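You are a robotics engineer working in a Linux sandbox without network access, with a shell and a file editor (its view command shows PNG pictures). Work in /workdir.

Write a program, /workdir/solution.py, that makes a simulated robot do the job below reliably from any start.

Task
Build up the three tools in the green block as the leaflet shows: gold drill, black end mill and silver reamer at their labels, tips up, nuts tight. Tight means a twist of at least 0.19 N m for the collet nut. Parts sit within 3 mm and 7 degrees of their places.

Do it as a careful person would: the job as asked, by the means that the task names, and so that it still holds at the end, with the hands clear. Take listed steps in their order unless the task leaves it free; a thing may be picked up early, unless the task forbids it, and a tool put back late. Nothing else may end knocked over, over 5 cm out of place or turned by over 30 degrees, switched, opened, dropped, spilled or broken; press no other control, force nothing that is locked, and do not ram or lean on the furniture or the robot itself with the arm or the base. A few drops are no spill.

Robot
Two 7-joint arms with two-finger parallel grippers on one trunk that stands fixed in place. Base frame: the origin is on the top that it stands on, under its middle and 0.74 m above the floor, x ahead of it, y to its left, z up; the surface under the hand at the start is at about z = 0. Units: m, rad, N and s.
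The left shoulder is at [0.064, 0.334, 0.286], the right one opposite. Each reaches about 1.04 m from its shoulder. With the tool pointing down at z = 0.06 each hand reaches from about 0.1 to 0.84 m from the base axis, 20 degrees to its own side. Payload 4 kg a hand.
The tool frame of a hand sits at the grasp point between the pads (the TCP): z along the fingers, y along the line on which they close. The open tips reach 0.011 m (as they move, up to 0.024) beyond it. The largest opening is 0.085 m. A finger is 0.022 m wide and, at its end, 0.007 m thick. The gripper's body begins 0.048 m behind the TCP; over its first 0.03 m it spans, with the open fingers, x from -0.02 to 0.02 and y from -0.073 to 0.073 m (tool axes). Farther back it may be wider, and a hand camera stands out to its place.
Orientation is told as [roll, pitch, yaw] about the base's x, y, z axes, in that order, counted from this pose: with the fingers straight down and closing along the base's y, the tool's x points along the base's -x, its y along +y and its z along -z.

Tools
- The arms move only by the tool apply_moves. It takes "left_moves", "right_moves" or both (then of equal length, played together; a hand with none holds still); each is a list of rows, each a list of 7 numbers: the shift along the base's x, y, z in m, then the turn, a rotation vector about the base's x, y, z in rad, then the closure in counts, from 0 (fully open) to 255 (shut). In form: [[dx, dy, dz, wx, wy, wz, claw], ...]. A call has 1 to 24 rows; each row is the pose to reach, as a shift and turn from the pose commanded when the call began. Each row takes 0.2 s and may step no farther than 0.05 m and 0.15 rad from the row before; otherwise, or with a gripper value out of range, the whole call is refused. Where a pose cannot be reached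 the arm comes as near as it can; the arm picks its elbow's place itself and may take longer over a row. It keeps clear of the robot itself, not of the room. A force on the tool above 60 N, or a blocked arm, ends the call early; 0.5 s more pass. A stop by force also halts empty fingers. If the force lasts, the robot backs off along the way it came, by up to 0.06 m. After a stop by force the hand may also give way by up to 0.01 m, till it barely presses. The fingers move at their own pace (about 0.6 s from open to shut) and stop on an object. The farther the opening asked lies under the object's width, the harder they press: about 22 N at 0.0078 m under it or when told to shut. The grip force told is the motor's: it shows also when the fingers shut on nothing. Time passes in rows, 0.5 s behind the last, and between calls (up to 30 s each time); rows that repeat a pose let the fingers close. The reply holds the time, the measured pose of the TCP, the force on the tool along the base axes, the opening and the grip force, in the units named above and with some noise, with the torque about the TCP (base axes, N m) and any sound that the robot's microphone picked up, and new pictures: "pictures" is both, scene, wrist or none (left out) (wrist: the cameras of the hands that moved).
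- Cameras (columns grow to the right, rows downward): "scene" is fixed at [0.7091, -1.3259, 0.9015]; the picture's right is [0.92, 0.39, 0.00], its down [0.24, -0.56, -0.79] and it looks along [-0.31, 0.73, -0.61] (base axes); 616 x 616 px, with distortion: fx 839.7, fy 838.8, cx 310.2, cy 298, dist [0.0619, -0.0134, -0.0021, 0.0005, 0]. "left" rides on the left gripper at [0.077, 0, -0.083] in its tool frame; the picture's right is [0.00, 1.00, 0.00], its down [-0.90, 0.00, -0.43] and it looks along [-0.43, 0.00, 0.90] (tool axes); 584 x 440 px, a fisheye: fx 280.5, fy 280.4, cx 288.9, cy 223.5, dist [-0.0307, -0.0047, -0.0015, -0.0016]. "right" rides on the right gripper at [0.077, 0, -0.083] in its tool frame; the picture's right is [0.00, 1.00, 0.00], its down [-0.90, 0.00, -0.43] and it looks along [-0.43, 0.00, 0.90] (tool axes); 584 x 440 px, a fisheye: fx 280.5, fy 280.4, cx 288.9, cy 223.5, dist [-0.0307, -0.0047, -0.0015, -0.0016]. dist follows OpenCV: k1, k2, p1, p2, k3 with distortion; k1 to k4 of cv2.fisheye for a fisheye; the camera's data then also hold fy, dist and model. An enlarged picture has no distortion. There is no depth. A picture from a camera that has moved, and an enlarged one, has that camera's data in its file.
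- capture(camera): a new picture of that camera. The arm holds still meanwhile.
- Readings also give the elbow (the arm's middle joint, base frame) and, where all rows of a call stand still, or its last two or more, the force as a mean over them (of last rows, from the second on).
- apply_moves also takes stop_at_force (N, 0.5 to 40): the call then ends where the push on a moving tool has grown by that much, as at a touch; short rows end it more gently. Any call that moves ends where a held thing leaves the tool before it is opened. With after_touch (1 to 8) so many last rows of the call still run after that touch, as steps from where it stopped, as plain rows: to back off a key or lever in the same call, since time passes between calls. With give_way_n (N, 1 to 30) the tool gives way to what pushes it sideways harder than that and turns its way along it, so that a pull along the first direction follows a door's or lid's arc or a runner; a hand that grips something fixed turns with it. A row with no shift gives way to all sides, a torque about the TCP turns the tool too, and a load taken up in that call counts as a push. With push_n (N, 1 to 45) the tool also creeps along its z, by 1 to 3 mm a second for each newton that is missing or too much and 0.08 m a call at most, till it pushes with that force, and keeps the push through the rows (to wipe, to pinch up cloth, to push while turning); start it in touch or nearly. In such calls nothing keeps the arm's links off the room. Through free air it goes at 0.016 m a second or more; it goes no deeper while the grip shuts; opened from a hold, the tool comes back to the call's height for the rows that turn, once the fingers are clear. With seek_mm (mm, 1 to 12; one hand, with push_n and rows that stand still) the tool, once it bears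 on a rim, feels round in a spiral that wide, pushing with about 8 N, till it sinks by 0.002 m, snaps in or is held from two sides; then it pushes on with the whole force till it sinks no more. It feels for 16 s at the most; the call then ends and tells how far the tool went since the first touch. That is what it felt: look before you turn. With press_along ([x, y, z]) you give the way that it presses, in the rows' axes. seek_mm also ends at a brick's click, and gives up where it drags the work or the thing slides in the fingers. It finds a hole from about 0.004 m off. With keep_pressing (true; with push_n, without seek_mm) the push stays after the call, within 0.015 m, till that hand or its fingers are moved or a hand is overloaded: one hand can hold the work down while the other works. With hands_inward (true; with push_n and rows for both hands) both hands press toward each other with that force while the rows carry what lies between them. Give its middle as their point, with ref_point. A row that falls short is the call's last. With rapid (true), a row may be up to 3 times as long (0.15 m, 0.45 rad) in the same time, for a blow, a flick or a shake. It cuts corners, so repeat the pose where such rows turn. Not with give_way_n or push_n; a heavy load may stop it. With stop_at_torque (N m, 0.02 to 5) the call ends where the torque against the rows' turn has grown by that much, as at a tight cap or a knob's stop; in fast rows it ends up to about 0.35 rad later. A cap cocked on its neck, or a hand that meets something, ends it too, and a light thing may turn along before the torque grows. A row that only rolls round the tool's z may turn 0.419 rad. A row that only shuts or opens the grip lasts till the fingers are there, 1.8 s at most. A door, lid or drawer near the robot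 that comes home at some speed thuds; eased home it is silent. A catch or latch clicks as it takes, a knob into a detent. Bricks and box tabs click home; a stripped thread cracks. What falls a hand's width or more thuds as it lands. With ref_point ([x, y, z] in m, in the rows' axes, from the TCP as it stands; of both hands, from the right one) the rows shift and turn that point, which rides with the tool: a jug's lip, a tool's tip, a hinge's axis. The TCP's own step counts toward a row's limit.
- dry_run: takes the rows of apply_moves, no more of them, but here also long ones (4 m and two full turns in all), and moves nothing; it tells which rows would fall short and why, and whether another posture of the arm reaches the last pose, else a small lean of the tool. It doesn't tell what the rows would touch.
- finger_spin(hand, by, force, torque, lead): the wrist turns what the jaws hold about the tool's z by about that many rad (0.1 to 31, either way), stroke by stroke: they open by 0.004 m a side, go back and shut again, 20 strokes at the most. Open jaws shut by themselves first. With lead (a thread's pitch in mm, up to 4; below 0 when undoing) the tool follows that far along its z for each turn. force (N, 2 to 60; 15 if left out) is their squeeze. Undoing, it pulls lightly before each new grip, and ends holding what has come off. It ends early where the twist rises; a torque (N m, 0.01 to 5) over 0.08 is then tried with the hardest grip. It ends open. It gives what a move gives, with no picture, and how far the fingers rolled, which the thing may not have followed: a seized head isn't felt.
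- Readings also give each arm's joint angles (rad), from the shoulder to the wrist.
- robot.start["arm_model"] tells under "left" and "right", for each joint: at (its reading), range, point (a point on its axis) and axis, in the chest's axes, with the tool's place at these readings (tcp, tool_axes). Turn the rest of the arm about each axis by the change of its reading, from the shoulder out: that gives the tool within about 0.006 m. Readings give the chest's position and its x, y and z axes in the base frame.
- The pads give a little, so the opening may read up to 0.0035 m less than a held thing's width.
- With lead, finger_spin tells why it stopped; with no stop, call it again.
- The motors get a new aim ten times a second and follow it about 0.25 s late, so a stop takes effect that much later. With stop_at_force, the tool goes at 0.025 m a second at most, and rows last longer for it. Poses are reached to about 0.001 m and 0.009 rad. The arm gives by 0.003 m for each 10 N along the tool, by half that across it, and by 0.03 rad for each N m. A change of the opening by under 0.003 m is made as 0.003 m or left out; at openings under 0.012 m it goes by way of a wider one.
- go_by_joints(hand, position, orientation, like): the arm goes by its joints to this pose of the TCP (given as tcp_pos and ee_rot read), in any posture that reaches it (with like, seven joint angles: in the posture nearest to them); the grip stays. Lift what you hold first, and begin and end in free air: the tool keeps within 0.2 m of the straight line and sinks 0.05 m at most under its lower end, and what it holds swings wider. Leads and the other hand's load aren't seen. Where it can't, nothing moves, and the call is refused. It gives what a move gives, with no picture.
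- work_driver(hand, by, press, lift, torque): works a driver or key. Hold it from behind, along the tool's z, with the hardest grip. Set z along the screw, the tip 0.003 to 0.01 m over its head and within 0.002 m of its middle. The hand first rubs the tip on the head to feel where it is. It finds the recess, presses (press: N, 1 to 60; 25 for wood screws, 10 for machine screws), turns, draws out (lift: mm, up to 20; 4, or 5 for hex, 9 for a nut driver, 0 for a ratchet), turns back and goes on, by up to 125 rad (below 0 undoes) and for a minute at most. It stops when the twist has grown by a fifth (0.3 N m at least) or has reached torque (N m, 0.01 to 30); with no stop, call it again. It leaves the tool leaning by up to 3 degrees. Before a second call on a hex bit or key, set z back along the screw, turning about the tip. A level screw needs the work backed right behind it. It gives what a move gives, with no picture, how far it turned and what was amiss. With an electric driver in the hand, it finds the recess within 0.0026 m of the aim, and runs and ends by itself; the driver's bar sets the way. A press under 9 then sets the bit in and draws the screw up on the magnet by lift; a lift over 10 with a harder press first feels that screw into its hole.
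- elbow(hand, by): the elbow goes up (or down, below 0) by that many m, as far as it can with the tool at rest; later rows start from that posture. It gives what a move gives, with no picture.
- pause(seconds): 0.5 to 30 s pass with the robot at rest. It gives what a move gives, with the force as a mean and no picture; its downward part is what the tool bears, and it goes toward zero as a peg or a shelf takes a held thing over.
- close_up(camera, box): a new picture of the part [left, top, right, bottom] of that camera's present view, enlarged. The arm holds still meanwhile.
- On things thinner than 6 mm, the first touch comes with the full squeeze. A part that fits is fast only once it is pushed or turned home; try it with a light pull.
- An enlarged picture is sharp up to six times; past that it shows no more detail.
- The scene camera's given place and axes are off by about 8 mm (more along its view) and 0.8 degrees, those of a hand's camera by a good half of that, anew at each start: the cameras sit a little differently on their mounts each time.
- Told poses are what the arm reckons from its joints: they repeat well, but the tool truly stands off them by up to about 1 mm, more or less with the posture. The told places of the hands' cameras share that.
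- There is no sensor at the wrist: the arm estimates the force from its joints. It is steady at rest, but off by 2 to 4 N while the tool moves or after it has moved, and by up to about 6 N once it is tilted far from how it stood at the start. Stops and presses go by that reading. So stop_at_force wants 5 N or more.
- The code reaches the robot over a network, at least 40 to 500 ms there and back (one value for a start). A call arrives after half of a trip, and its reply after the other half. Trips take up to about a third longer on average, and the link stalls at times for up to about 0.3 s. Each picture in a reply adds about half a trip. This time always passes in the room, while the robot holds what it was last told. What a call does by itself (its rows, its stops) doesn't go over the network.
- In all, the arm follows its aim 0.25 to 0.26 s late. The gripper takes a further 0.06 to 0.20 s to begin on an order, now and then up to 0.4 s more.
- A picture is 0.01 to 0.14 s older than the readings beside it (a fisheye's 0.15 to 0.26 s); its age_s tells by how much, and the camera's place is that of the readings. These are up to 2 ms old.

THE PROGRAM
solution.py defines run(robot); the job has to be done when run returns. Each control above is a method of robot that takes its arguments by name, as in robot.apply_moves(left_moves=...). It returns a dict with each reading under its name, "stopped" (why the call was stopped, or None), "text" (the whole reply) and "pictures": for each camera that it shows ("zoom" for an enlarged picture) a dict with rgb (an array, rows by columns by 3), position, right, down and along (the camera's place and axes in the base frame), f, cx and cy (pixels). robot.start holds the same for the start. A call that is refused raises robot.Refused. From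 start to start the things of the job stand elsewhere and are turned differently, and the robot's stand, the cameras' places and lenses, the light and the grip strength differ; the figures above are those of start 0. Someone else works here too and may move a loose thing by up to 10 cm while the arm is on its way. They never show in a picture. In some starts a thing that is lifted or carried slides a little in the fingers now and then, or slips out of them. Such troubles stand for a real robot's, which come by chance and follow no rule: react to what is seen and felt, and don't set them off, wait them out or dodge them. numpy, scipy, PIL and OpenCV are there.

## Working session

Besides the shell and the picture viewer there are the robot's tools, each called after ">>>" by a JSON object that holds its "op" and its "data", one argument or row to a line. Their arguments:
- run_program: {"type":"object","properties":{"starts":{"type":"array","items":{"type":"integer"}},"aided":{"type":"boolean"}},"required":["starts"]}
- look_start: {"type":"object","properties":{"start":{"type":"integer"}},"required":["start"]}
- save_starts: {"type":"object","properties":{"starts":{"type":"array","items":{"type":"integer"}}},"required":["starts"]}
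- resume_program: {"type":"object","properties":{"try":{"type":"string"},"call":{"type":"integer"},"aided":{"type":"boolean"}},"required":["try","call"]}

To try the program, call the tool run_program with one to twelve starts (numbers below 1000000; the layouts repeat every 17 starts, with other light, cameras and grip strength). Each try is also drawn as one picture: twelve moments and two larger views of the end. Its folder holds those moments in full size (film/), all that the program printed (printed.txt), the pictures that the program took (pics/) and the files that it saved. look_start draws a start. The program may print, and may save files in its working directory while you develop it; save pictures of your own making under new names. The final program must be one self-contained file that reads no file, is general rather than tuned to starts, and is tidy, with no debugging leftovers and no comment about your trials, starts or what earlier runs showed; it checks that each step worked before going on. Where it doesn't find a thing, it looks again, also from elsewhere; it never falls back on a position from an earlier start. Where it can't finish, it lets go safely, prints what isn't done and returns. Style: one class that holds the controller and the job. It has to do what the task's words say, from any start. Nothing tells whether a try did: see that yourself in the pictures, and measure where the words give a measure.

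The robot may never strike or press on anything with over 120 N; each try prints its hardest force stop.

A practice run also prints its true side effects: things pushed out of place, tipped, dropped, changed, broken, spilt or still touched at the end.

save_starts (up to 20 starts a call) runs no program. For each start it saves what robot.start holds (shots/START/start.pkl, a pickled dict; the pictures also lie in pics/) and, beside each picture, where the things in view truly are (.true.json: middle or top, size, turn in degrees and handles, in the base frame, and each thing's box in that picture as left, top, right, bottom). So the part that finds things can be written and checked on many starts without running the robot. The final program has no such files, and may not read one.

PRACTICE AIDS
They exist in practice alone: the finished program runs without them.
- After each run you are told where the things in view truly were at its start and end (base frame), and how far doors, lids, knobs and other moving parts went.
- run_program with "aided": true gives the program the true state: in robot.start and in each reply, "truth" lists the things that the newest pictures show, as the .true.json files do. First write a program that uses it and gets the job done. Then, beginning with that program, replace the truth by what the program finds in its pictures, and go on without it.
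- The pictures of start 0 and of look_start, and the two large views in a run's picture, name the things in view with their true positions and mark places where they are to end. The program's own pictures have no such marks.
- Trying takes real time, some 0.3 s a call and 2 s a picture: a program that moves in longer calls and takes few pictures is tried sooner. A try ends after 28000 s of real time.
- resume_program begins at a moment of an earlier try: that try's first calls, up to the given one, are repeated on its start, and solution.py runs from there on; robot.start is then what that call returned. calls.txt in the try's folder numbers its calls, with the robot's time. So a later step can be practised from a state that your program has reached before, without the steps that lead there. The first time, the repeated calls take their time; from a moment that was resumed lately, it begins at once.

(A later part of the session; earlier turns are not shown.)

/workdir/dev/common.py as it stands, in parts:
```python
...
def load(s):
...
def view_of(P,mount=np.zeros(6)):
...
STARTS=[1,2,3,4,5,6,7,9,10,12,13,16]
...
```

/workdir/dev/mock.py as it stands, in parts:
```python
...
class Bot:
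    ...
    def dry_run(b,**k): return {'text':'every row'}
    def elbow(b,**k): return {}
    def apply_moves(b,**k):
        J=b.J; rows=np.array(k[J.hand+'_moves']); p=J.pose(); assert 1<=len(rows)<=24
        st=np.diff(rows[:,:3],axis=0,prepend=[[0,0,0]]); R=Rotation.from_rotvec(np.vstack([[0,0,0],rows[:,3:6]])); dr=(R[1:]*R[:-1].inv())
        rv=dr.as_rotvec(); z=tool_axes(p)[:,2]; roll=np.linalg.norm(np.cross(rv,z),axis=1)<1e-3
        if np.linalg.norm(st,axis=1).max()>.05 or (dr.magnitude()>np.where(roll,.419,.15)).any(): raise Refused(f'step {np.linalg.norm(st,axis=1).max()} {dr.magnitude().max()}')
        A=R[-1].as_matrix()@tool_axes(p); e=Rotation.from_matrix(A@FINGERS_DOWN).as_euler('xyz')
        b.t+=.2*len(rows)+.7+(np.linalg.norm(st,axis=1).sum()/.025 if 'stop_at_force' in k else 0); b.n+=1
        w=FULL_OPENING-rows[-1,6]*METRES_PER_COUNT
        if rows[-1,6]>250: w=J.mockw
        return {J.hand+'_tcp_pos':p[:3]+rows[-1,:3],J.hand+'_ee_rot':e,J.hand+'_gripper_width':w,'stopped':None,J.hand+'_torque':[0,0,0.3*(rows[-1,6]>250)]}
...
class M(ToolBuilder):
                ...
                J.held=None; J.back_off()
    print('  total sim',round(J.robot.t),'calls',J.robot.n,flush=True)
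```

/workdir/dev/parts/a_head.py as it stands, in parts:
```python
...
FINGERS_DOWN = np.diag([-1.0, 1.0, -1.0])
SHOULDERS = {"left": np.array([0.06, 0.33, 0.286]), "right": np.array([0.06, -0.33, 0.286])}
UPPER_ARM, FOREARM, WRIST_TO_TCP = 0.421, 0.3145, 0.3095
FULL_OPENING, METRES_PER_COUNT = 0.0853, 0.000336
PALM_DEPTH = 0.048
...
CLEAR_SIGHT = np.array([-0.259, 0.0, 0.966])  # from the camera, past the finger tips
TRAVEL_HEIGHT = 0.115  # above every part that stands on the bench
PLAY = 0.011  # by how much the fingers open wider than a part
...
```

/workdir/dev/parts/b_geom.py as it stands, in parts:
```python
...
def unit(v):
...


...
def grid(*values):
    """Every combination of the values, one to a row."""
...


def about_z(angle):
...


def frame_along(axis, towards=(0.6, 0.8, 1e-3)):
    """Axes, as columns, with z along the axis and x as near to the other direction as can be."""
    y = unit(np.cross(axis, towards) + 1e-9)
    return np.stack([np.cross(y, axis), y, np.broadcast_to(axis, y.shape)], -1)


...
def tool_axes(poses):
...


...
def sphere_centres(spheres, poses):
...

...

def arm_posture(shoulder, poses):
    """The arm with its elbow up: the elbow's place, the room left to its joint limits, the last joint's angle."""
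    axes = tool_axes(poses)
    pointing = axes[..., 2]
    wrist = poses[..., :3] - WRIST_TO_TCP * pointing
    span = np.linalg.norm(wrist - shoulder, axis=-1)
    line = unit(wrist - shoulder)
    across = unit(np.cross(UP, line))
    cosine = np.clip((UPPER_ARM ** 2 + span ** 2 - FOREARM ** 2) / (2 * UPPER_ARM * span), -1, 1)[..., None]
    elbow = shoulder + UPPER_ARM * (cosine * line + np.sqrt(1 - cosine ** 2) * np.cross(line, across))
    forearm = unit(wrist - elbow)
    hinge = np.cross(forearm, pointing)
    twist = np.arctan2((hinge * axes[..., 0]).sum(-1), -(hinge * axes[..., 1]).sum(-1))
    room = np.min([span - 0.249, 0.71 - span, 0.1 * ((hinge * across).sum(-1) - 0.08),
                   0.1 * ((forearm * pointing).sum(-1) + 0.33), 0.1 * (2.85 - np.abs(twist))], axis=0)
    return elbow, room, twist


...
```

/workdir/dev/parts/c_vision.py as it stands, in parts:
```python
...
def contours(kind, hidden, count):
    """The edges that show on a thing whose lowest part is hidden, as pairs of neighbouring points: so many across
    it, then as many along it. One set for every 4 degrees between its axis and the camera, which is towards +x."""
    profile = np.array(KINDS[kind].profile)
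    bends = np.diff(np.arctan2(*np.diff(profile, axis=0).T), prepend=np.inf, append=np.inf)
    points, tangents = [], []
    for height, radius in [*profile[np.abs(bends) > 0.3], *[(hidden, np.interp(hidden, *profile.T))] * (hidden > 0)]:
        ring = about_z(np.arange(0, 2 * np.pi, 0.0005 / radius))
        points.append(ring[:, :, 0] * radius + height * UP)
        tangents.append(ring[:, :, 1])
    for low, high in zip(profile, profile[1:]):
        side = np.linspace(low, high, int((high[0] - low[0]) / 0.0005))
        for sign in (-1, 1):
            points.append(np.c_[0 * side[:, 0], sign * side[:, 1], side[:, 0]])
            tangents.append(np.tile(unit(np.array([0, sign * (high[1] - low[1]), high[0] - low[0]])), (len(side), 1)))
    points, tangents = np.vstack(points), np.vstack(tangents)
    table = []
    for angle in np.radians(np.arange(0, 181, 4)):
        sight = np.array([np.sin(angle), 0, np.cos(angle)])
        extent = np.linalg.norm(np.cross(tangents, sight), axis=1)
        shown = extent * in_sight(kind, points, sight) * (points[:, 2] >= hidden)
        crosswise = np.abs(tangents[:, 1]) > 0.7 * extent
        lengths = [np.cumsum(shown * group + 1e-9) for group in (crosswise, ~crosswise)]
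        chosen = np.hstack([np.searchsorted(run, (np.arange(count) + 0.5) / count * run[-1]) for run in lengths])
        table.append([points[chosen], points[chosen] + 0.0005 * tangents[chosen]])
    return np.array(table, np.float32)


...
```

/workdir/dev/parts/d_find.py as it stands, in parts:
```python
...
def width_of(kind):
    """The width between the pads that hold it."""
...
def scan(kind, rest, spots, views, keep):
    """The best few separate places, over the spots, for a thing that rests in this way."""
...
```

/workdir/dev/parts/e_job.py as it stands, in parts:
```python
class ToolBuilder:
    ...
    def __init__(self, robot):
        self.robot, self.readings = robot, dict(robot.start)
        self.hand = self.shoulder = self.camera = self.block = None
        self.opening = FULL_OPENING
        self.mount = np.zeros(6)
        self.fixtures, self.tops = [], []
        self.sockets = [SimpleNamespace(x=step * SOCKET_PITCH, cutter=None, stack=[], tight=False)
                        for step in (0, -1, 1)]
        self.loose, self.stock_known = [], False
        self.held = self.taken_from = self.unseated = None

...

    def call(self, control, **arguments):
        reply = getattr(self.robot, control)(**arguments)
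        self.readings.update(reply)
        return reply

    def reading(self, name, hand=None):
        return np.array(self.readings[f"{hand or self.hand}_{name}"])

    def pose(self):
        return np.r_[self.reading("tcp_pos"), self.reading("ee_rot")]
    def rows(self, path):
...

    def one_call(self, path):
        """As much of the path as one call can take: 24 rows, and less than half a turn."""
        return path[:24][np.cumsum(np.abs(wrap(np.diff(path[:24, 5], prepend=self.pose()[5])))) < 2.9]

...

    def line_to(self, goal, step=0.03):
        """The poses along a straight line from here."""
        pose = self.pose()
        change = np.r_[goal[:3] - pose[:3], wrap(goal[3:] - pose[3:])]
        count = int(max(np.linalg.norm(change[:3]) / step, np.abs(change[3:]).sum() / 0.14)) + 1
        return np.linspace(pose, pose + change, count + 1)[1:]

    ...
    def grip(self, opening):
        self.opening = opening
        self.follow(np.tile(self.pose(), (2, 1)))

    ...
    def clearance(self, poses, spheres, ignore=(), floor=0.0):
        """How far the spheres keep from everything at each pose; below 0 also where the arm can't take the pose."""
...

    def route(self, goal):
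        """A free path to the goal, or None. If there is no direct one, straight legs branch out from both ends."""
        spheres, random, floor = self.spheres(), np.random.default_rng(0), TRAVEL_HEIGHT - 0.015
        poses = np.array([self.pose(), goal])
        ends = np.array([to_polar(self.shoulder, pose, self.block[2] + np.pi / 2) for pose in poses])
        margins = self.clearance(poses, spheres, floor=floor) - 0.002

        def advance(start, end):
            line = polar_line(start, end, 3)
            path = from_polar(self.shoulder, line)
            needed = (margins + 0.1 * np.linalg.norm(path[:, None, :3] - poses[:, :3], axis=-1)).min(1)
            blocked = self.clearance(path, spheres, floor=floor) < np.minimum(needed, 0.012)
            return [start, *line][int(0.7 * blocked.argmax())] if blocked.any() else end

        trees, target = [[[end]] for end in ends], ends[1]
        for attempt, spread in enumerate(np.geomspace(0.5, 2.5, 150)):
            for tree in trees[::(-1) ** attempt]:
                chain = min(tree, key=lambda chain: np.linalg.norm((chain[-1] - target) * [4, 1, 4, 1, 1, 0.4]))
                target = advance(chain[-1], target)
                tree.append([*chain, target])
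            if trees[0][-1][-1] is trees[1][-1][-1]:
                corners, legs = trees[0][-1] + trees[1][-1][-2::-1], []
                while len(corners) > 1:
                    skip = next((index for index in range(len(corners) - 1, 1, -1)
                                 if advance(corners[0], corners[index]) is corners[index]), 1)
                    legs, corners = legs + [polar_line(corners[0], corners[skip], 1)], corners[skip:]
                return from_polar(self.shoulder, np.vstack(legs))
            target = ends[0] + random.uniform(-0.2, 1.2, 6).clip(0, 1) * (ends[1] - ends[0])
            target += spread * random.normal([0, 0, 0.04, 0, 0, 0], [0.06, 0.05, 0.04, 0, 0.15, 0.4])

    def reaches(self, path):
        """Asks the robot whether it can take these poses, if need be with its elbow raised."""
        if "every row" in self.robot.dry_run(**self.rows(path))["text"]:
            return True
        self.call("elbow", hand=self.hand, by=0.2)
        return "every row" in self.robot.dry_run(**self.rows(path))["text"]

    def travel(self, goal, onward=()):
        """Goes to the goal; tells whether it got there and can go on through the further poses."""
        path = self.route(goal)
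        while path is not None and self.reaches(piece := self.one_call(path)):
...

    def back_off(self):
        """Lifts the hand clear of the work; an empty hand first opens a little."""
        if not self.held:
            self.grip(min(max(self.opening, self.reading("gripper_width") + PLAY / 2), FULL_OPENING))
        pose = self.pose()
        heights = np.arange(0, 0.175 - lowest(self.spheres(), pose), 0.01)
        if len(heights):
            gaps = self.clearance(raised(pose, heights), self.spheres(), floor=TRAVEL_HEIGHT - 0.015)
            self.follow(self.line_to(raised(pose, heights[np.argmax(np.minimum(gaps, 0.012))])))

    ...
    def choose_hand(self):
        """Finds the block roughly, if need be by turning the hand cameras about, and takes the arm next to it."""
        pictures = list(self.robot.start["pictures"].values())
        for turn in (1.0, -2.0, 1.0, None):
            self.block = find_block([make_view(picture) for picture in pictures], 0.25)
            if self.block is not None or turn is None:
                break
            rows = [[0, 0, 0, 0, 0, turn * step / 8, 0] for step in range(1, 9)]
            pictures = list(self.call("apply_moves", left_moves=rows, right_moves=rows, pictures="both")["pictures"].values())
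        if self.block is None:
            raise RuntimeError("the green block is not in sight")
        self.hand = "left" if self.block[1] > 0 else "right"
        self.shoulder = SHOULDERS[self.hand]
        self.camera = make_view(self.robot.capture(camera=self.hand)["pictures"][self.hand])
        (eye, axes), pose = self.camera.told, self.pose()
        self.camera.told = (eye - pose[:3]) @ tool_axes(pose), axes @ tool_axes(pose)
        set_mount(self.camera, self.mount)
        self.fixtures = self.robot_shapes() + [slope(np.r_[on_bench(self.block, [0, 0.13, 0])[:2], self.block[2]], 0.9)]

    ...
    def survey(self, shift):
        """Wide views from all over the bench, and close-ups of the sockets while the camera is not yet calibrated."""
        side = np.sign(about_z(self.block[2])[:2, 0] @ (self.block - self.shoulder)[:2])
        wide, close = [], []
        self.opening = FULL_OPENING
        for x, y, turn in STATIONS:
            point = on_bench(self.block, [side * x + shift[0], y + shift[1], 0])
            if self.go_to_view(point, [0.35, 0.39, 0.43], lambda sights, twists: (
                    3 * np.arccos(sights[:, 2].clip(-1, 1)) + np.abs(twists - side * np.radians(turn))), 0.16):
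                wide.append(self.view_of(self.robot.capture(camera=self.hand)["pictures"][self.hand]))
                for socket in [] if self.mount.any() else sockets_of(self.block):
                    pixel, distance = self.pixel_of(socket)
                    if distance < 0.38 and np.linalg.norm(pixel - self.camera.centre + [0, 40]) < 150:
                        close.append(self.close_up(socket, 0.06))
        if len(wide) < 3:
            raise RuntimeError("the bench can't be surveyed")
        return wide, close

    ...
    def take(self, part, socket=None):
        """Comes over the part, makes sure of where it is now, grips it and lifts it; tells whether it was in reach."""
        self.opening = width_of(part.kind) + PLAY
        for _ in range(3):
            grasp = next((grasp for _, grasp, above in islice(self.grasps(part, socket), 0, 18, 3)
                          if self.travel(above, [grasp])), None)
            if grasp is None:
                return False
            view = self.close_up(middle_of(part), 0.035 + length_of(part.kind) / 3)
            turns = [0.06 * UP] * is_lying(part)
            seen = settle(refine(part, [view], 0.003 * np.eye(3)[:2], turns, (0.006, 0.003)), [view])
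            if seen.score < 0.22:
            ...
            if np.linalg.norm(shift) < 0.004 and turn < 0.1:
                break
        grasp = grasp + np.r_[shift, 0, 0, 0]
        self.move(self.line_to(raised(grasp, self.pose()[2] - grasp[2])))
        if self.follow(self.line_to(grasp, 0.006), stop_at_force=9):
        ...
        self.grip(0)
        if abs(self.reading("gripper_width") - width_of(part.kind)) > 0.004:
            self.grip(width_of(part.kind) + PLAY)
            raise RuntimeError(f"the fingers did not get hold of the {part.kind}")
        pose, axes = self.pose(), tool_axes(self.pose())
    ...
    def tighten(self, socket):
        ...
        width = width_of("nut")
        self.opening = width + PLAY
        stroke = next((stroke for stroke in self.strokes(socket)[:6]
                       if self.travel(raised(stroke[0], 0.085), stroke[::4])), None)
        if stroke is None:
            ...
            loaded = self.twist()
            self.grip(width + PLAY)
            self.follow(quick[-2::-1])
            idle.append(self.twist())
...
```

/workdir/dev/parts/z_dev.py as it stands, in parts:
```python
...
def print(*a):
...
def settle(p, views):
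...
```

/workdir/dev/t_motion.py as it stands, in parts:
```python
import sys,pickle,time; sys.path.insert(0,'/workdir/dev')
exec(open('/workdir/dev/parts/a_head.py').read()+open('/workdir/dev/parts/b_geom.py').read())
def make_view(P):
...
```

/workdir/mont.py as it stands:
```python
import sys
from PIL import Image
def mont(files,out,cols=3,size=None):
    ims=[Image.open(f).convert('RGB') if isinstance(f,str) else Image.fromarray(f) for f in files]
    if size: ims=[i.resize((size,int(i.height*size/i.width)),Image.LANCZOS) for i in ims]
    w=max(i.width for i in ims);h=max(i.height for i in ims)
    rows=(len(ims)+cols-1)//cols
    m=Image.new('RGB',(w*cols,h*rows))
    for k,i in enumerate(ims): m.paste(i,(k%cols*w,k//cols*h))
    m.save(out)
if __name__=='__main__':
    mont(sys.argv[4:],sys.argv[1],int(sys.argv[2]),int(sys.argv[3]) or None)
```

```bash
cd /workdir/runs && cat 021_start1/log.txt | sed 's/ F \[[^]]*\] Tz [^ ]* w [^ ]* [^ ]*//' | cut -c1-220
```

```text
[1 0s 1r] hand right [ 0.308  -0.27    5.4978]
[1 0s 1r] [-0.033  0.361  0.672  1.391 -0.223  1.464 -2.445]
[2 2s 2r]     apply 4  [ 0.544  -0.5385  0.2938] [0.    0.086 0.526] q [-0.1   0.61  0.53  1.12 -0.22  1.53 -2.05] 
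[3 3s 3r]     apply 4  [ 0.635  -0.5255  0.2542] [0.003 0.176 1.042] q [-0.09  0.83  0.43  0.81 -0.14  1.58 -1.7 ] 
[4 4s 4r]     apply 2  [ 0.6339 -0.5264  0.2533] [-0.004  0.171  1.051] q [-0.09  0.82  0.43  0.84 -0.14  1.55 -1.7 ] 
[5 6s 5r]     apply 4  [ 0.4887 -0.4892  0.2464] [-0.004  0.319  0.838] q [ 0.16  0.55  0.56  1.44  0.02  1.35 -1.96] 
[6 7s 6r]     apply 3  [ 0.4525 -0.4794  0.2442] [0.003 0.346 0.784] q [ 0.21  0.49  0.58  1.54  0.04  1.33 -2.04] 
[7 9s 7r]     apply 4  [ 0.4419 -0.4107  0.2443] [-0.002  0.348  1.344] q [ 0.4   0.33  0.46  1.77  0.22  1.15 -1.85] 
[8 10s 8r]     apply 4  [ 0.4218 -0.3507  0.2446] [0.007 0.351 1.904] q [ 0.52  0.17  0.32  1.96  0.35  1.   -1.62] 
[9 12s 9r]     apply 4  [ 0.3898 -0.2987  0.2444] [0.    0.344 2.457] q [ 0.58  0.    0.21  2.14  0.4   0.86 -1.29] 
[10 13s 11r]     apply 4  [ 0.3638 -0.2646  0.2435] [-0.002  0.349  2.881] q [ 0.62 -0.11  0.18  2.25  0.35  0.76 -0.93] 
[11 14s 11r]     apply 1  [ 0.3641 -0.2646  0.2446] [-0.002  0.349  2.88 ] q [ 0.62 -0.11  0.18  2.25  0.35  0.76 -0.93] 
[12 15s 12r]     apply 4  [ 0.2772 -0.3062  0.253 ] [-0.003  0.176 -2.878] q [ 0.84 -0.38  0.52  2.3   0.23  1.   -0.18] 
[13 16s 13r]     apply 2  [ 0.2787 -0.3071  0.2544] [ 0.007  0.171 -2.878] q [ 0.84 -0.37  0.52  2.3   0.23  1.01 -0.18] 
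[14 18s 13r]     apply 4  [ 0.2905 -0.2516  0.2536] [ 0.007  0.169 -2.358] q [ 1.06 -0.29  0.64  2.25  0.15  0.97  0.28] 
[15 19s 15r]     apply 4  [ 0.2867 -0.1909  0.2541] [ 0.002  0.18  -1.836] q [ 1.32 -0.21  0.79  2.19  0.03  0.97  0.76] 
[16 21s 16r]     apply 4  [ 0.2804 -0.1595  0.2534] [-0.006  0.174 -1.57 ] q [ 1.42 -0.13  0.85  2.14 -0.06  1.    1.04] 
[17 22s 17r]     apply 4  [ 0.1669 -0.1515  0.2475] [ 0.005  0.29  -1.042] q [ 1.59 -0.36  0.71  2.32 -0.04  0.99  1.23] 
[18 24s 18r]     apply 4  [ 0.1201 -0.1667  0.2445] [-0.006  0.351 -0.794] q [ 1.7  -0.45  0.72  2.38 -0.06  1.03  1.37] 
[19 26s 20r]     apply 4  [ 0.1491 -0.0307  0.2516] [-0.002  0.204 -1.203] q [ 1.66 -0.04  0.52  2.11 -0.16  0.93  0.88] 
[20 27s 20r]     apply 3  [0.1532 0.0042 0.2544] [ 0.001  0.18  -1.307] q [ 1.67  0.05  0.49  2.02 -0.16  0.95  0.74] 
[21 29s 22r]     apply 4  [ 0.1638 -0.0755  0.279 ] [ 0.005  0.281 -1.806] q [ 1.62 -0.28  0.37  2.21  0.1   0.92  0.03] 
[22 31s 24r]     apply 4  [ 0.1579 -0.1536  0.3031] [-0.007  0.386 -2.314] q [ 1.35 -0.55  0.01  2.29  0.22  1.06 -0.59] 
[23 32s 24r]     apply 4  [ 0.2631 -0.2029  0.2932] [ 0.     0.325 -2.587] q [ 1.25 -0.46  0.38  2.26  0.31  1.02 -0.45] 
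[24 34s 25r]     apply 4  [ 0.3381 -0.3133  0.2832] [-0.005  0.297 -2.862] q [ 1.15 -0.45  0.77  2.21  0.4   1.   -0.28] 
[25 35s 26r]     apply 4  [ 0.3721 -0.4347  0.2726] [0.009 0.264 3.084] q [ 1.12 -0.4   1.14  2.11  0.46  0.97 -0.24] 
[26 36s 27r]     apply 4  [ 0.4554 -0.4711  0.2639] [0.004 0.286 2.536] q [ 1.81 -0.27  1.91  1.93  0.49  0.91 -0.73] 
[27 38s 28r]     apply 4  [ 0.5376 -0.5112  0.2553] [0.002 0.319 1.997] q [ 2.32 -0.5   2.28  1.62  0.74  1.13 -1.4 ] 
[28 40s 29r]     apply 4  [ 0.619  -0.554   0.2464] [-0.002  0.342  1.447] q [ 2.61 -0.78  2.5   1.08  0.78  1.46 -1.77] 
[29 41s 30r]     apply 3  [ 0.6381 -0.5668  0.2446] [0.    0.348 1.307] q [ 2.66 -0.87  2.54  0.88  0.79  1.58 -1.82] 
[30 43s 32r]     apply 4  [ 0.5224 -0.5799  0.2451] [-0.005  0.349  0.782] q [ 2.48 -0.73  2.52  1.18  0.68  1.58 -2.31] 
[31 45s 33r]     apply 4  [ 0.4634 -0.5794  0.2446] [0.004 0.353 0.525] q [ 2.4  -0.65  2.56  1.31  0.57  1.56 -2.5 ] 
[32 46s 34r]     apply 4  [ 0.4639 -0.5054  0.2465] [0.    0.3   1.049] q [ 2.4  -0.5   2.4   1.59  0.61  1.37 -2.23] 
[33 48s 36r]     apply 4  [ 0.4505 -0.4366  0.2502] [0.002 0.25  1.573] q [ 2.32 -0.38  2.21  1.79  0.59  1.21 -1.89] 
[34 49s 37r]     apply 4  [ 0.4285 -0.3741  0.2514] [0.002 0.203 2.093] q [ 2.16 -0.27  1.97  1.94  0.5   1.08 -1.46] 
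[35 51s 37r]     apply 4  [ 0.4142 -0.3478  0.2546] [0.002 0.173 2.353] q [ 2.02 -0.24  1.8   1.99  0.44  1.05 -1.2 ] 
[36 52s 38r]     apply 4  [ 0.3225 -0.3771  0.2534] [-0.004  0.18   2.883] q [ 1.29 -0.49  0.98  2.23  0.56  1.11 -0.84] 
[37 54s 40r]     apply 4  [ 0.2776 -0.3827  0.2539] [0.002 0.166 3.142] q [ 1.25 -0.67  0.82  2.29  0.59  1.24 -0.69] 
[38 55s 41r]     apply 4  [ 0.2859 -0.3273  0.2543] [ 0.002  0.166 -2.62 ] q [ 1.53 -0.71  0.85  2.28  0.59  1.26 -0.41] 
[39 57s 42r]     apply 4  [ 0.2799 -0.2705  0.2531] [ 0.002  0.178 -2.094] q [ 1.81 -0.76  0.88  2.26  0.59  1.27 -0.13] 
[40 58s 43r]     apply 4  [ 0.2715 -0.2435  0.2539] [-0.002  0.173 -1.831] q [ 1.96 -0.78  0.9   2.25  0.59  1.29  0.02] 
[41 60s 45r]     apply 4  [ 0.2217 -0.2085  0.2535] [ 0.002  0.171 -1.309] q [ 2.19 -0.82  0.85  2.27  0.54  1.34  0.26] 
[42 61s 47r]     apply 4  [ 0.1697 -0.1922  0.2534] [-0.003  0.174 -0.782] q [ 2.45 -0.87  0.8   2.29  0.49  1.4   0.49] 
[43 64s 49r]     apply 4  [ 0.1202 -0.1931  0.254 ] [-0.004  0.178 -0.26 ] q [ 2.17 -0.56  0.76  2.3   0.22  1.24  1.33] 
[44 66s 51r]     apply 4  [ 0.098  -0.1993  0.253 ] [ 0.     0.171 -0.003] q [ 1.78 -0.4   0.52  2.31  0.03  1.23  1.83] 
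[45 68s 52r]     apply 4  [ 0.1181 -0.1503  0.2535] [-0.001  0.174 -0.529] q [ 1.62 -0.29  0.48  2.27 -0.04  1.11  1.48] 
[46 69s 53r]     apply 4  [ 0.1409 -0.1046  0.2537] [ 0.     0.171 -1.049] q [ 1.49 -0.2   0.38  2.22 -0.08  1.01  1.02] 
[47 71s 55r]     apply 4  [ 0.1533 -0.0805  0.2537] [ 0.005  0.178 -1.304] q [ 1.44 -0.15  0.32  2.19 -0.08  0.96  0.76] 
[48 72s 56r]     apply 4  [ 0.242  -0.1278  0.256 ] [-0.002  0.223 -1.843] q [ 1.28 -0.2   0.48  2.22 -0.02  0.91  0.52] 
[49 74s 58r]     apply 4  [ 0.3082 -0.2066  0.2591] [ 0.003  0.264 -2.377] q [ 1.03 -0.25  0.54  2.24  0.08  0.86  0.23] 
[50 75s 59r]     apply 4  [ 0.341  -0.3054  0.2614] [ 0.002  0.307 -2.927] q [ 0.78 -0.29  0.57  2.27  0.21  0.83 -0.12] 
[51 77s 60r]     apply 4  [ 0.3885 -0.3645  0.2588] [0.    0.333 2.822] q [ 0.56 -0.13  0.52  2.19  0.26  0.77 -0.52] 
[52 78s 61r]     apply 4  [ 0.4776 -0.3777  0.2551] [0.007 0.34  2.267] q [ 0.53  0.2   0.52  1.9   0.22  0.87 -1.02] 
[53 80s 62r]     apply 4  [ 0.5649 -0.3909  0.2476] [-0.004  0.346  1.725] q [ 0.49  0.54  0.65  1.48  0.02  1.13 -1.35] 
[54 81s 63r]     apply 4  [ 0.6312 -0.4032  0.2449] [-0.003  0.351  1.306] q [ 0.34  0.81  0.7   1.01 -0.14  1.48 -1.63] 
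[55 82s 64r]     apply 1  [ 0.6311 -0.4029  0.2451] [-0.003  0.349  1.307] q [ 0.34  0.81  0.7   1.01 -0.14  1.48 -1.63] 
[56 83s 65r]     apply 4  [ 0.4965 -0.395   0.2444] [0.003 0.344 1.143] q [ 0.55  0.56  0.79  1.52 -0.05  1.3  -1.8 ] 
[57 85s 65r]     apply 4  [ 0.4301 -0.3901  0.244 ] [-0.002  0.349  1.046] q [ 0.67  0.43  0.85  1.72  0.    1.25 -1.94] 
[58 86s 66r]     apply 4  [ 0.4064 -0.3598  0.2516] [0.    0.354 1.583] q [ 0.84  0.22  0.76  1.92  0.22  1.1  -1.76] 
[59 88s 68r]     apply 4  [ 0.3805 -0.335   0.2576] [0.    0.363 2.126] q [ 0.95 -0.    0.64  2.1   0.43  0.99 -1.56] 
[60 89s 68r]     apply 4  [ 0.367  -0.2837  0.2564] [0.005 0.366 2.646] q [ 1.11 -0.13  0.6   2.21  0.5   0.9  -1.29] 
[61 90s 69r]     apply 4  [ 0.3538 -0.2069  0.243 ] [ 0.004  0.345 -3.14 ] q [ 1.21 -0.13  0.57  2.25  0.4   0.76 -0.89] 
[62 91s 70r]     apply 2  [ 0.354  -0.2063  0.2452] [-0.01   0.352  3.138] q [ 1.21 -0.14  0.57  2.25  0.41  0.75 -0.9 ] 
[63 93s 71r]     apply 4  [ 0.2373 -0.2581  0.2437] [ 0.005  0.351 -2.622] q [ 1.32 -0.65  0.41  2.48  0.47  0.99 -0.63] 
[64 94s 72r]     apply 2  [ 0.2361 -0.2571  0.2457] [ 0.     0.342 -2.613] q [ 1.33 -0.65  0.41  2.47  0.46  1.   -0.62] 
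[65 95s 73r]     apply 4  [ 0.2625 -0.1974  0.2446] [-0.002  0.34  -2.089] q [ 1.73 -0.62  0.79  2.38  0.51  0.92 -0.16] 
[66 97s 74r]     apply 4  [ 0.273  -0.1248  0.2444] [ 0.002  0.358 -1.571] q [ 2.21 -0.67  1.13  2.24  0.55  0.94  0.22] 
[67 98s 75r]     apply 2  [ 0.273  -0.1253  0.2443] [-0.005  0.351 -1.574] q [ 2.22 -0.67  1.14  2.24  0.54  0.95  0.23] 
[68 99s 76r]     apply 4  [ 0.2003 -0.0881  0.2444] [ 0.     0.347 -1.052] q [ 2.52 -0.74  1.14  2.22  0.52  1.03  0.46] 
[69 100s 77r]     apply 4  [ 0.1253 -0.0743  0.2441] [ 0.002  0.349 -0.525] q [ 2.84 -0.8   1.15  2.19  0.51  1.13  0.69] 
[70 102s 77r]     apply 2  [ 0.1244 -0.0737  0.245 ] [ 0.001  0.349 -0.518] q [ 2.85 -0.8   1.15  2.19  0.51  1.13  0.7 ] 
[71 103s 78r]     apply 4  [0.1467 0.0023 0.2445] [ 0.     0.351 -1.054] q [ 2.89 -0.56  1.35  2.14  0.48  0.87  0.34] 
[72 104s 79r]     apply 4  [0.158  0.0391 0.244 ] [-0.002  0.347 -1.304] q [ 3.   -0.44  1.52  2.1   0.43  0.78  0.16] 
[72 104s 79r] PRINT The three tools are built and their nuts are tight.
[73 105s 80r]     apply 2  [0.1579 0.0391 0.2439] [-0.004  0.349 -1.304] q [ 3.   -0.44  1.52  2.1   0.43  0.78  0.16] 
[74 106s 81r]     apply 2  [0.158  0.0389 0.2945] [-0.002  0.349 -1.304] q [ 2.89 -0.44  1.35  1.98  0.38  0.94  0.18] 
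```

```bash
cd /workdir/dev && python3 - <<'E'
s=open('parts/b_geom.py').read()
a=s.index("def arm_posture")
s=s[:a]+'''def joints_of(shoulder, poses):
    """The arm with its elbow up and its third joint at 0: the other six angles, as the left arm counts them."""
    axes = tool_axes(poses)
    x, y, z = np.moveaxis(poses[..., :3] - WRIST_TO_TCP * axes[..., 2] - shoulder, -1, 0)
    bend = np.arccos(np.clip((x * x + y * y + z * z - UPPER_ARM ** 2 - FOREARM ** 2) / (2 * UPPER_ARM * FOREARM), -1, 1))
    lean = np.arctan2(np.hypot(x, y), z) - np.arctan2(FOREARM * np.sin(bend), UPPER_ARM + FOREARM * np.cos(bend))
    bearing = np.arctan2(y, x)
    hand = np.swapaxes(about_z(bearing) @ about_y(lean + bend), -1, -2) @ axes
    return np.stack([-bearing, lean, bend, np.arctan2(hand[..., 1, 2], hand[..., 0, 2]),
                     np.arccos(hand[..., 2, 2].clip(-1, 1)), np.arctan2(-hand[..., 2, 1], hand[..., 2, 0])], -1)


def poses_of(shoulder, joints):
    """The poses of the tool for such angles, and the places of the elbow."""
    upper_arm = about_z(-joints[..., 0]) @ about_y(joints[..., 1])
    forearm = upper_arm @ about_y(joints[..., 2])
    axes = forearm @ about_z(joints[..., 3]) @ about_y(joints[..., 4]) @ about_z(joints[..., 5] + np.pi)
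    elbows = shoulder + UPPER_ARM * upper_arm[..., 2]
    places = elbows + FOREARM * forearm[..., 2] + WRIST_TO_TCP * axes[..., 2]
    return np.concatenate([places, Rotation.from_matrix(axes @ FINGERS_DOWN).as_euler("xyz")], -1), elbows


def room_of(joints):
    """How far the joints are from the ends of their working range, in about the metres that this is worth."""
    return (np.minimum(joints - JOINT_RANGES[0], JOINT_RANGES[1] - joints) * [0.3, 0.3, 0.3, 0.1, 0.1, 0.1]).min(-1)
'''
s=s.replace('''def frame_along(''','''def about_y(angle):
    return Rotation.from_rotvec(np.multiply.outer(angle, [0, 1, 0])).as_matrix()


def frame_along(''')
open('parts/b_geom.py','w').write(s)
s=open('parts/a_head.py').read()
s=s.replace("FULL_OPENING, METRES","JOINT_RANGES = np.array([[-2.8, -1.0, 0.5, -1.9, 0.15, -2.85], [2.8, 2.0, 2.51, 1.9, 1.92, 2.85]])\nFULL_OPENING, METRES")
open('parts/a_head.py','w').write(s)
E
cat > q.py <<'E'
from common import *
def fk(m,q):
    T=np.eye(4)
    for a,p,d in zip(m['axis'],m['point'],np.array(q)-m['at']):
        R=Rotation.from_rotvec(unit(np.array(a))*d).as_matrix(); M=np.eye(4); M[:3,:3]=R; M[:3,3]=p-R@p; T=T@M
    return T[:3,:3]@m['tcp']+T[:3,3]+[0,0,.2858], T[:3,:3]@np.array(m['tool_axes']).T
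S=pickle.load(open('../shots/1/start.pkl','rb'))
for h in('left','right'):
    m=S['arm_model'][h]; print(m['axis'][0],m['range'])
    for pose in np.array([[.3,-.27,.12,0,0,1],[.4,-.5,.12,.3,-.5,2],[.15,-.33,.1,.5,-.5,3],[.6,-.1,.3,-.6,.2,-1]]):
        if h=='left': pose=pose*[1,-1,1,-1,1,-1]
        q=joints_of(SHOULDERS[h],pose); q7=np.insert(q,2,0)*(1 if h=='left' else np.array([-1,1,-1,1,-1,1,-1]))
        p,A=fk(m,q7); print(h,q,room_of(q).round(3),np.abs(poses_of(SHOULDERS[h],q)[0]-pose).max().round(6),p-pose[:3],np.abs(A-tool_axes(pose)).max().round(3))
E
python3 q.py; grep -n "arm_posture\|to_polar\|polar_line" parts/*.py mock.py
```

```text
[0.0, 0.0, -1.0] [[-3.05433, 3.05433], [-2.19911, 2.19911], [-3.05433, 3.05433], [0.03491, 2.53073], [-3.05433, 3.05433], [-2.04204, 2.04204], [-3.05433, 3.05433]]
left [ 0.245   0.2018  2.3949  0.      0.5449 -2.3866] 0.035 0.0 [-0.0005 -0.0012 -0.0003] 0.0
left [-0.4959  0.8062  1.4455 -0.0398  1.4653 -0.5526] 0.045 0.0 [ 0.0004 -0.0013 -0.0003] 0.0
left [ 0.4919  0.5372  2.4232  0.1808  0.8695 -0.6695] 0.026 0.0 [-0.0008 -0.0011 -0.0002] 0.0
left [ 0.3756  1.2393  0.     -0.0892  2.5271  1.7718] -0.15 0.067494 [-0.0683  0.0254 -0.0253] 0.0
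[0.0, 0.0, 1.0] [[-3.05433, 3.05433], [-2.19911, 2.19911], [-3.05433, 3.05433], [0.03491, 2.53073], [-3.05433, 3.05433], [-2.04204, 2.04204], [-3.05433, 3.05433]]
right [-0.245   0.2018  2.3949  0.      0.5449  2.3866] 0.035 0.0 [-0.0003  0.0013 -0.0003] 0.0
right [0.4959 0.8062 1.4455 0.0398 1.4653 0.5526] 0.045 0.0 [ 0.0004  0.0014 -0.0002] 0.0
right [-0.4919  0.5372  2.4232 -0.1808  0.8695  0.6695] 0.026 0.0 [-0.0009  0.0011 -0.0002] 0.0
right [-0.3756  1.2393  0.      0.0892  2.5271 -1.7718] -0.15 0.067494 [-0.0683 -0.0256 -0.0252] 0.0
parts/e_job.py:93:        elbows, room, _ = arm_posture(self.shoulder, poses)
parts/e_job.py:115:        ends = np.array([to_polar(self.shoulder, pose, self.block[2] + np.pi / 2) for pose in poses])
parts/e_job.py:119:            line = polar_line(start, end, 3)
parts/e_job.py:136:                    legs, corners = legs + [polar_line(corners[0], corners[skip], 1)], corners[skip:]
parts/e_job.py:192:        sights, (_, room, twists) = -tool_axes(poses) @ CLEAR_SIGHT, arm_posture(self.shoulder, poses)
parts/e_job.py:203:        twist = arm_posture(self.shoulder, self.pose())[2]
parts/e_job.py:427:        _, room, twist = arm_posture(self.shoulder, poses)
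parts/e_job.py:430:        costs += 0.02 * np.abs(twist - arm_posture(self.shoulder, self.pose())[2])
parts/e_job.py:540:        _, room, twists = arm_posture(self.shoulder, poses)
parts/e_job.py:541:        costs = 0.1 * np.abs(twists - arm_posture(self.shoulder, self.pose())[2])
parts/e_job.py:630:            gaps = np.minimum(gaps, arm_posture(self.shoulder, poses)[1])
mock.py:58:        J.note2=f" drop {1e3*(J.foot_height(r[0])-KINDS[J.held.kind].seat):.1f} room {arm_posture(J.shoulder,r[0])[1]:.3f}"+(f" slot {np.degrees(wrap(np.arctan2(sl[1],sl[0])-J.block[2],np.pi)):.0f}" if J.held.kind=='chuck' else '')
```

```bash
cd /workdir/dev && cat > ed.py <<'E'
class Ed:
    def __init__(e,f): e.f='/workdir/dev/'+f; e.s=open(e.f).read()
    def rep(e,a,b):
        assert e.s.count(a)>=1,a
        e.s=e.s.replace(a,b); return e
    def block(e,start,end,new):
        a=e.s.index(start); b=e.s.index(end,a+1) if end else len(e.s); e.s=e.s[:a]+new+e.s[b:]; return e
    def save(e): open(e.f,'w').write(e.s)
E
python3 - <<'E'
from ed import Ed
e=Ed('parts/e_job.py')
e.block("    def call(self","    def reading",'''    def call(self, control, **arguments):
        """Makes a move; tells whether it was stopped on the way."""
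        self.readings.update(getattr(self.robot, control)(**arguments))
        if self.held and self.reading("gripper_width") < width_of(self.held.kind) - 0.005:
            kind, self.held, self.stock_known = self.held.kind, None, False
            raise RuntimeError(f"the {kind} has slipped out of the fingers")
        return bool(self.readings["stopped"])

''')
e.block("    def one_call","    def line_to",'''    def joints(self):
        return joints_of(self.shoulder, self.pose())

    def follow(self, path, **options):
        """Moves along the poses; tells whether the move was stopped on the way."""
        return any(self.call("apply_moves", **self.rows(path[first:first + 24]), **options)
                   for first in range(0, len(path), 24))

''')
e.rep('''        elbows, room, _ = arm_posture(self.shoulder, poses)
        points, upper_arm = sphere_centres(spheres, poses), (elbows - self.shoulder)[:, None]
''','''        joints = joints_of(self.shoulder, poses)
        room, points = room_of(joints), sphere_centres(spheres, poses)
        upper_arm = (poses_of(self.shoulder, joints)[1] - self.shoulder)[:, None]
''')
e.block("    def route(self","    def back_off",'''    def route(self, goal):
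        """The joint angles at the corners of a free way to the goal; none if there is no way.
        If there is no direct one, straight legs branch out from both ends until they meet."""
        spheres, random, floor = self.spheres(), np.random.default_rng(0), TRAVEL_HEIGHT - 0.015
        poses = np.array([self.pose(), goal])
        ends, margins = joints_of(self.shoulder, poses), self.clearance(poses, spheres, floor=floor) - 0.002

        def advance(start, end):
            line = np.linspace(start, end, int(np.linalg.norm((end - start) * JOINT_SWEEPS) / 0.012) + 2)
            path = poses_of(self.shoulder, line)[0]
            needed = (margins + 0.1 * np.linalg.norm(path[:, None, :3] - poses[:, :3], axis=-1)).min(1)
            blocked = self.clearance(path, spheres, floor=floor) < np.minimum(needed, 0.012)
            return line[int(0.7 * blocked.argmax())] if blocked.any() else end

        trees, target = [[[end]] for end in ends], ends[1]
        for attempt, spread in enumerate(np.geomspace(0.03, 0.15, 200)):
            for tree in trees[::(-1) ** attempt]:
                chain = min(tree, key=lambda chain: np.linalg.norm((chain[-1] - target) * JOINT_SWEEPS))
                target = advance(chain[-1], target)
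                tree.append([*chain, target])
            if trees[0][-1][-1] is trees[1][-1][-1]:
                corners = trees[0][-1] + trees[1][-1][-2::-1]
                for first, corner in enumerate(corners):
                    del corners[first + 1:next((last for last in range(len(corners) - 1, first + 1, -1)
                                                if advance(corner, corners[last]) is corners[last]), 0)]
                return corners
            target = ends[0] + random.uniform(-0.2, 1.2, 6).clip(0, 1) * (ends[1] - ends[0])
            target = np.clip(target + spread * random.normal([0, -0.7, 0, 0, 0, 0]) / JOINT_SWEEPS, *JOINT_RANGES)
        return []

    def travel(self, goal, onward=()):
        """Goes to the goal by the joints, so that the arm keeps the posture that the plans count on.
        Tells whether it got there and can go on through the further poses."""
        corners, mirror = self.route(goal), np.resize([1 if self.hand == "left" else -1, 1], 7)
        for start, end in zip(corners, corners[1:]):
            for joints in np.linspace(start, end, int(np.abs(end - start)[:5].max()) + 2)[1:]:
                pose, like = poses_of(self.shoulder, joints)[0].tolist(), (np.insert(joints, 2, 0) * mirror).tolist()
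                try:
                    stopped = self.call("go_by_joints", hand=self.hand, position=pose[:3], orientation=pose[3:], like=like)
                except self.robot.Refused:
                    return False
                if stopped:
                    raise RuntimeError("the arm met something on its way")
        return bool(corners) and (not onward or "every row" in self.robot.dry_run(**self.rows(np.array(onward)))["text"])

''')
e.rep('''        sights, (_, room, twists) = -tool_axes(poses) @ CLEAR_SIGHT, arm_posture(self.shoulder, poses)
''','''        sights, joints = -tool_axes(poses) @ CLEAR_SIGHT, joints_of(self.shoulder, poses)
        room, twists = room_of(joints), joints[:, 5]
''')
e.rep("twist = arm_posture(self.shoulder, self.pose())[2]\n","twist = self.joints()[5]\n")
e.rep("np.abs(twists - side * np.radians(turn))","np.abs(twists + side * np.radians(turn))")
e.rep('''        _, room, twist = arm_posture(self.shoulder, poses)
''','''        joints = joints_of(self.shoulder, poses)
        room = room_of(joints)
''')
e.rep("np.abs(twist - arm_posture(self.shoulder, self.pose())[2])","np.abs(joints[:, 5] - self.joints()[5])")
e.rep('''        _, room, twists = arm_posture(self.shoulder, poses)
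        costs = 0.1 * np.abs(twists - arm_posture(self.shoulder, self.pose())[2])
        costs -= 25 * np.minimum(gaps, 0.02) + 10 * np.minimum(room, 0.04)
''','''        joints = joints_of(self.shoulder, poses)
        costs = 0.1 * np.abs(joints[:, 5] - self.joints()[5])
        costs -= 25 * np.minimum(gaps, 0.02) + 10 * np.minimum(room_of(joints), 0.04)
''')
e.rep("np.minimum(gaps, arm_posture(self.shoulder, poses)[1])","np.minimum(gaps, room_of(joints_of(self.shoulder, poses)))")
e.rep("stroke[::4])), None)","list(stroke[::4]))), None)")
e.rep("        self.opening = FULL_OPENING\n        for x, y","        self.grip(FULL_OPENING)\n        for x, y")
e.rep("        self.opening = width_of(part.kind) + PLAY\n","        self.grip(width_of(part.kind) + PLAY)\n")
e.rep("        self.opening = width + PLAY\n","        self.grip(width + PLAY)\n")
e.rep('''        self.opening = opening
        self.follow(np.tile(self.pose(), (2, 1)))''','''        if opening != self.opening:
            self.opening = opening
            self.follow(np.tile(self.pose(), (2, 1)))''')
e.rep('''            pictures = list(self.call("apply_moves", left_moves=rows, right_moves=rows, pictures="both")["pictures"].values())
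''','''            self.call("apply_moves", left_moves=rows, right_moves=rows, pictures="both")
            pictures = list(self.readings["pictures"].values())
''')
e.save()
Ed('parts/a_head.py').rep("FULL_OPENING, METRES","JOINT_SWEEPS = np.array([0.5, 0.5, 0.4, 0.25, 0.35, 0.1])  # about how far each radian moves the hand\nFULL_OPENING, METRES").save()
e=Ed('mock.py').rep("arm_posture(J.shoulder,r[0])[1]","room_of(joints_of(J.shoulder,r[0]))")
e.rep("    def apply_moves(b","    def go_by_joints(b,hand,position,orientation,like):\n        b.t+=2.5; b.n+=1; b.g=getattr(b,'g',0)+1\n        return {hand+'_tcp_pos':position,hand+'_ee_rot':orientation,'stopped':None}\n    def apply_moves(b")
e.rep("'calls',J.robot.n","'calls',J.robot.n,'gos',J.robot.g").save()
E
export LOOK=1; (timeout 550 python3 mock.py 3 4 9 > o1.txt 2>&1 & timeout 550 python3 mock.py 5 16 7 > o2.txt 2>&1; wait); cat o1.txt o2.txt | grep -v "^  .0...  [a-z]* at [^t]*tilt 0 rp \[ *-\?0\. *-\?[12]\?0\.\] lean -\?[12]\?0 gap [0-9]*.[0-9]  drop" | cut -c1-270
```

```text
== start 3 left
  looks: sim 70 cpu 12
  +0.10  collet at [0.18 0.33] tilt 0 rp [  0. -30.] lean -30 gap 17.3  drop 8.6 room 0.086 [sim 37 cpu 0.6]
  total sim 623 calls 256 gos 96
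== start 4 right
  looks: sim 38 cpu 1
Once more: the chuck could not be taken as it lay.
  +0.10  chuck at [ 0.15 -0.35] tilt 90 rp [-40.   0.] lean -90 gap 1.5 chuck at [ 0.57 -0.49] tilt 73 rp [-0. 33.] lean -40 gap 12.8  drop -0.0 room 0.076 slot 0 [sim 80 cpu 16.5]
  +0.10  collet at [ 0.17 -0.38] tilt 0 rp [  0. -30.] lean -30 gap 16.7  drop 8.6 room 0.067 [sim 32 cpu 0.7]
  total sim 587 calls 227 gos 58
== start 9 right
  looks: sim 45 cpu 1
  +0.00  chuck at [ 0.16 -0.33] tilt 0 rp [ -0. -30.] lean -30 gap 30.1  drop -0.0 room 0.084 slot 0 [sim 33 cpu 1.3]
  -0.10  chuck at [ 0.4  -0.21] tilt 73 rp [20. 21.] lean -50 gap 3.0  drop -0.0 room 0.059 slot 0 [sim 38 cpu 0.4]
  +0.10  chuck at [ 0.24 -0.06] tilt 73 rp [38.  6.] lean -60 gap 1.3  drop -0.0 room 0.025 slot 10 [sim 38 cpu 0.3]
  total sim 528 calls 213 gos 53
== start 5 right
  looks: sim 40 cpu 1
Once more: the collet could not be taken as it lay.
  +0.10  collet at [ 0.32 -0.16] tilt 82 rp [10.  2.] lean -80 gap 1.3 collet at [ 0.4  -0.61] tilt 83 rp [  0. -43.] lean 40 gap 2.6  drop 7.0 room 0.019 [sim 81 cpu 7.4]
  total sim 575 calls 233 gos 63
== start 16 left
  looks: sim 62 cpu 4
Once more: the collet could not be taken as it lay.
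  +0.10  collet at [0.32 0.23] tilt 82 rp [-0.  2.] lean -80 gap 5.3 collet at [0.28 0.56] tilt 83 rp [-0. 33.] lean -50 gap 1.1  drop 9.7 room 0.076 [sim 73 cpu 2.7]
  total sim 630 calls 252 gos 82
== start 7 left
  looks: sim 65 cpu 16
  total sim 621 calls 255 gos 95
```

```bash
cd /workdir && python3 mont.py pics/m.png 3 500 runs/019_start1/o_00{61,64,70}*.jpg runs/019_start1/o_02{10,13,16}*.jpg
```

```text
(no output)
```

View /workdir/pics/m.png

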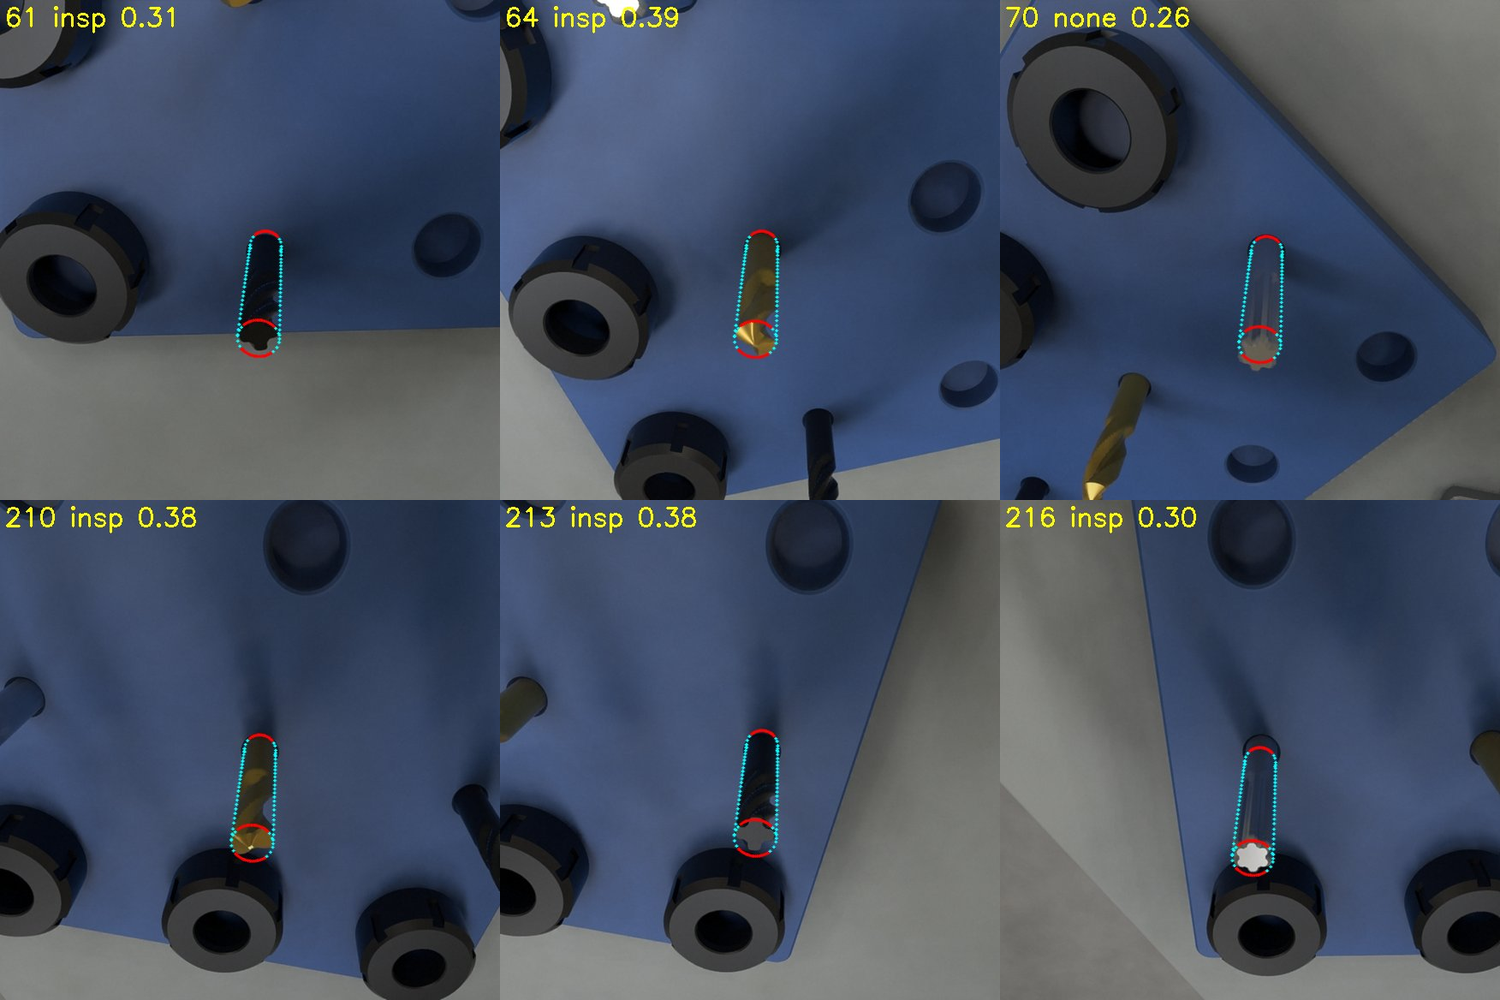

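```bash
cd /workdir/dev && cat >> common.py <<'E'
def loadv(f):
    P=pickle.load(open(f,'rb')); P['rgb']=cv2.imdecode(P['rgb'],cv2.IMREAD_UNCHANGED); v=view_of(P,P['mount']); v.P=P; return v
E
python3 - <<'E'
from ed import Ed
e=Ed('parts/c_vision.py')
e.rep("np.diff(np.arctan2(*np.diff(profile, axis=0).T), prepend=np.inf, append=np.inf)","np.diff(np.arctan2(*np.diff(profile, axis=0).T), prepend=np.inf, append=0 if kind in LABELS and NOTIP else np.inf)").save()
E
cat > q.py <<'E'
from common import *
import common
cal=pickle.load(open('cal.pkl','rb'))
D=[]
for s in STARTS:
    for P in load(s):
        if P['tag'] in('reamer','twist drill','end mill'):
            D+=[(view_of(P,cal[s][3:]),t) for t in P['truth'] if t['name']==P['tag']]
for n,k in((61,'end mill'),(64,'twist drill'),(67,'reamer'),(70,'reamer'),(210,'twist drill'),(213,'end mill'),(216,'reamer')):
    v=loadv(f'../runs/019_start1/v_{n:04d}.pkl'); D+=[(v,t) for t in v.P['truth'] if t['name']==k]
for common.NOTIP in(0,1):
    contours.cache_clear(); R=[]
    for v,t in D:
        c=np.array(t['centre']); spots=grid(np.arange(-.012,.012,.003),np.arange(-.012,.012,.003),[0])+[c[0]+.001,c[1]-.001,.024]
        f=sorted([settle(p,[v]) for p in scan('drill',KINDS['drill'].rests[0],spots,[v],3)],key=lambda p:-p.score)
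        spots2=grid(np.arange(-.03,.03,.003),np.arange(-.03,.03,.003),[0])+[c[0],c[1],.024]; 
        w=[settle(p,[v]) for p in scan('drill',KINDS['drill'].rests[0],spots2,[v],5)]; w=max([p.score for p in w if np.linalg.norm((p.foot-c)[:2])>.006],default=0)
        R.append((t['name'],f[0].score,1e3*np.linalg.norm((f[0].foot-c)[:2]),w)); v.edges.clear()
    for k in('reamer','twist drill','end mill'):
        r=np.array([x[1:] for x in R if x[0]==k]); print(common.NOTIP,k,'score',r[:,0].round(2),'\n   err',r[:,1].round(1),'\n   wrong',r[:,2].round(2))
E
python3 q.py
```

```text
Traceback (most recent call last):
  File "/workdir/dev/q.py", line 18, in <module>
    R.append((t['name'],f[0].score,1e3*np.linalg.norm((f[0].foot-c)[:2]),w)); v.edges.clear()
                        ~^^^
IndexError: list index out of range
```

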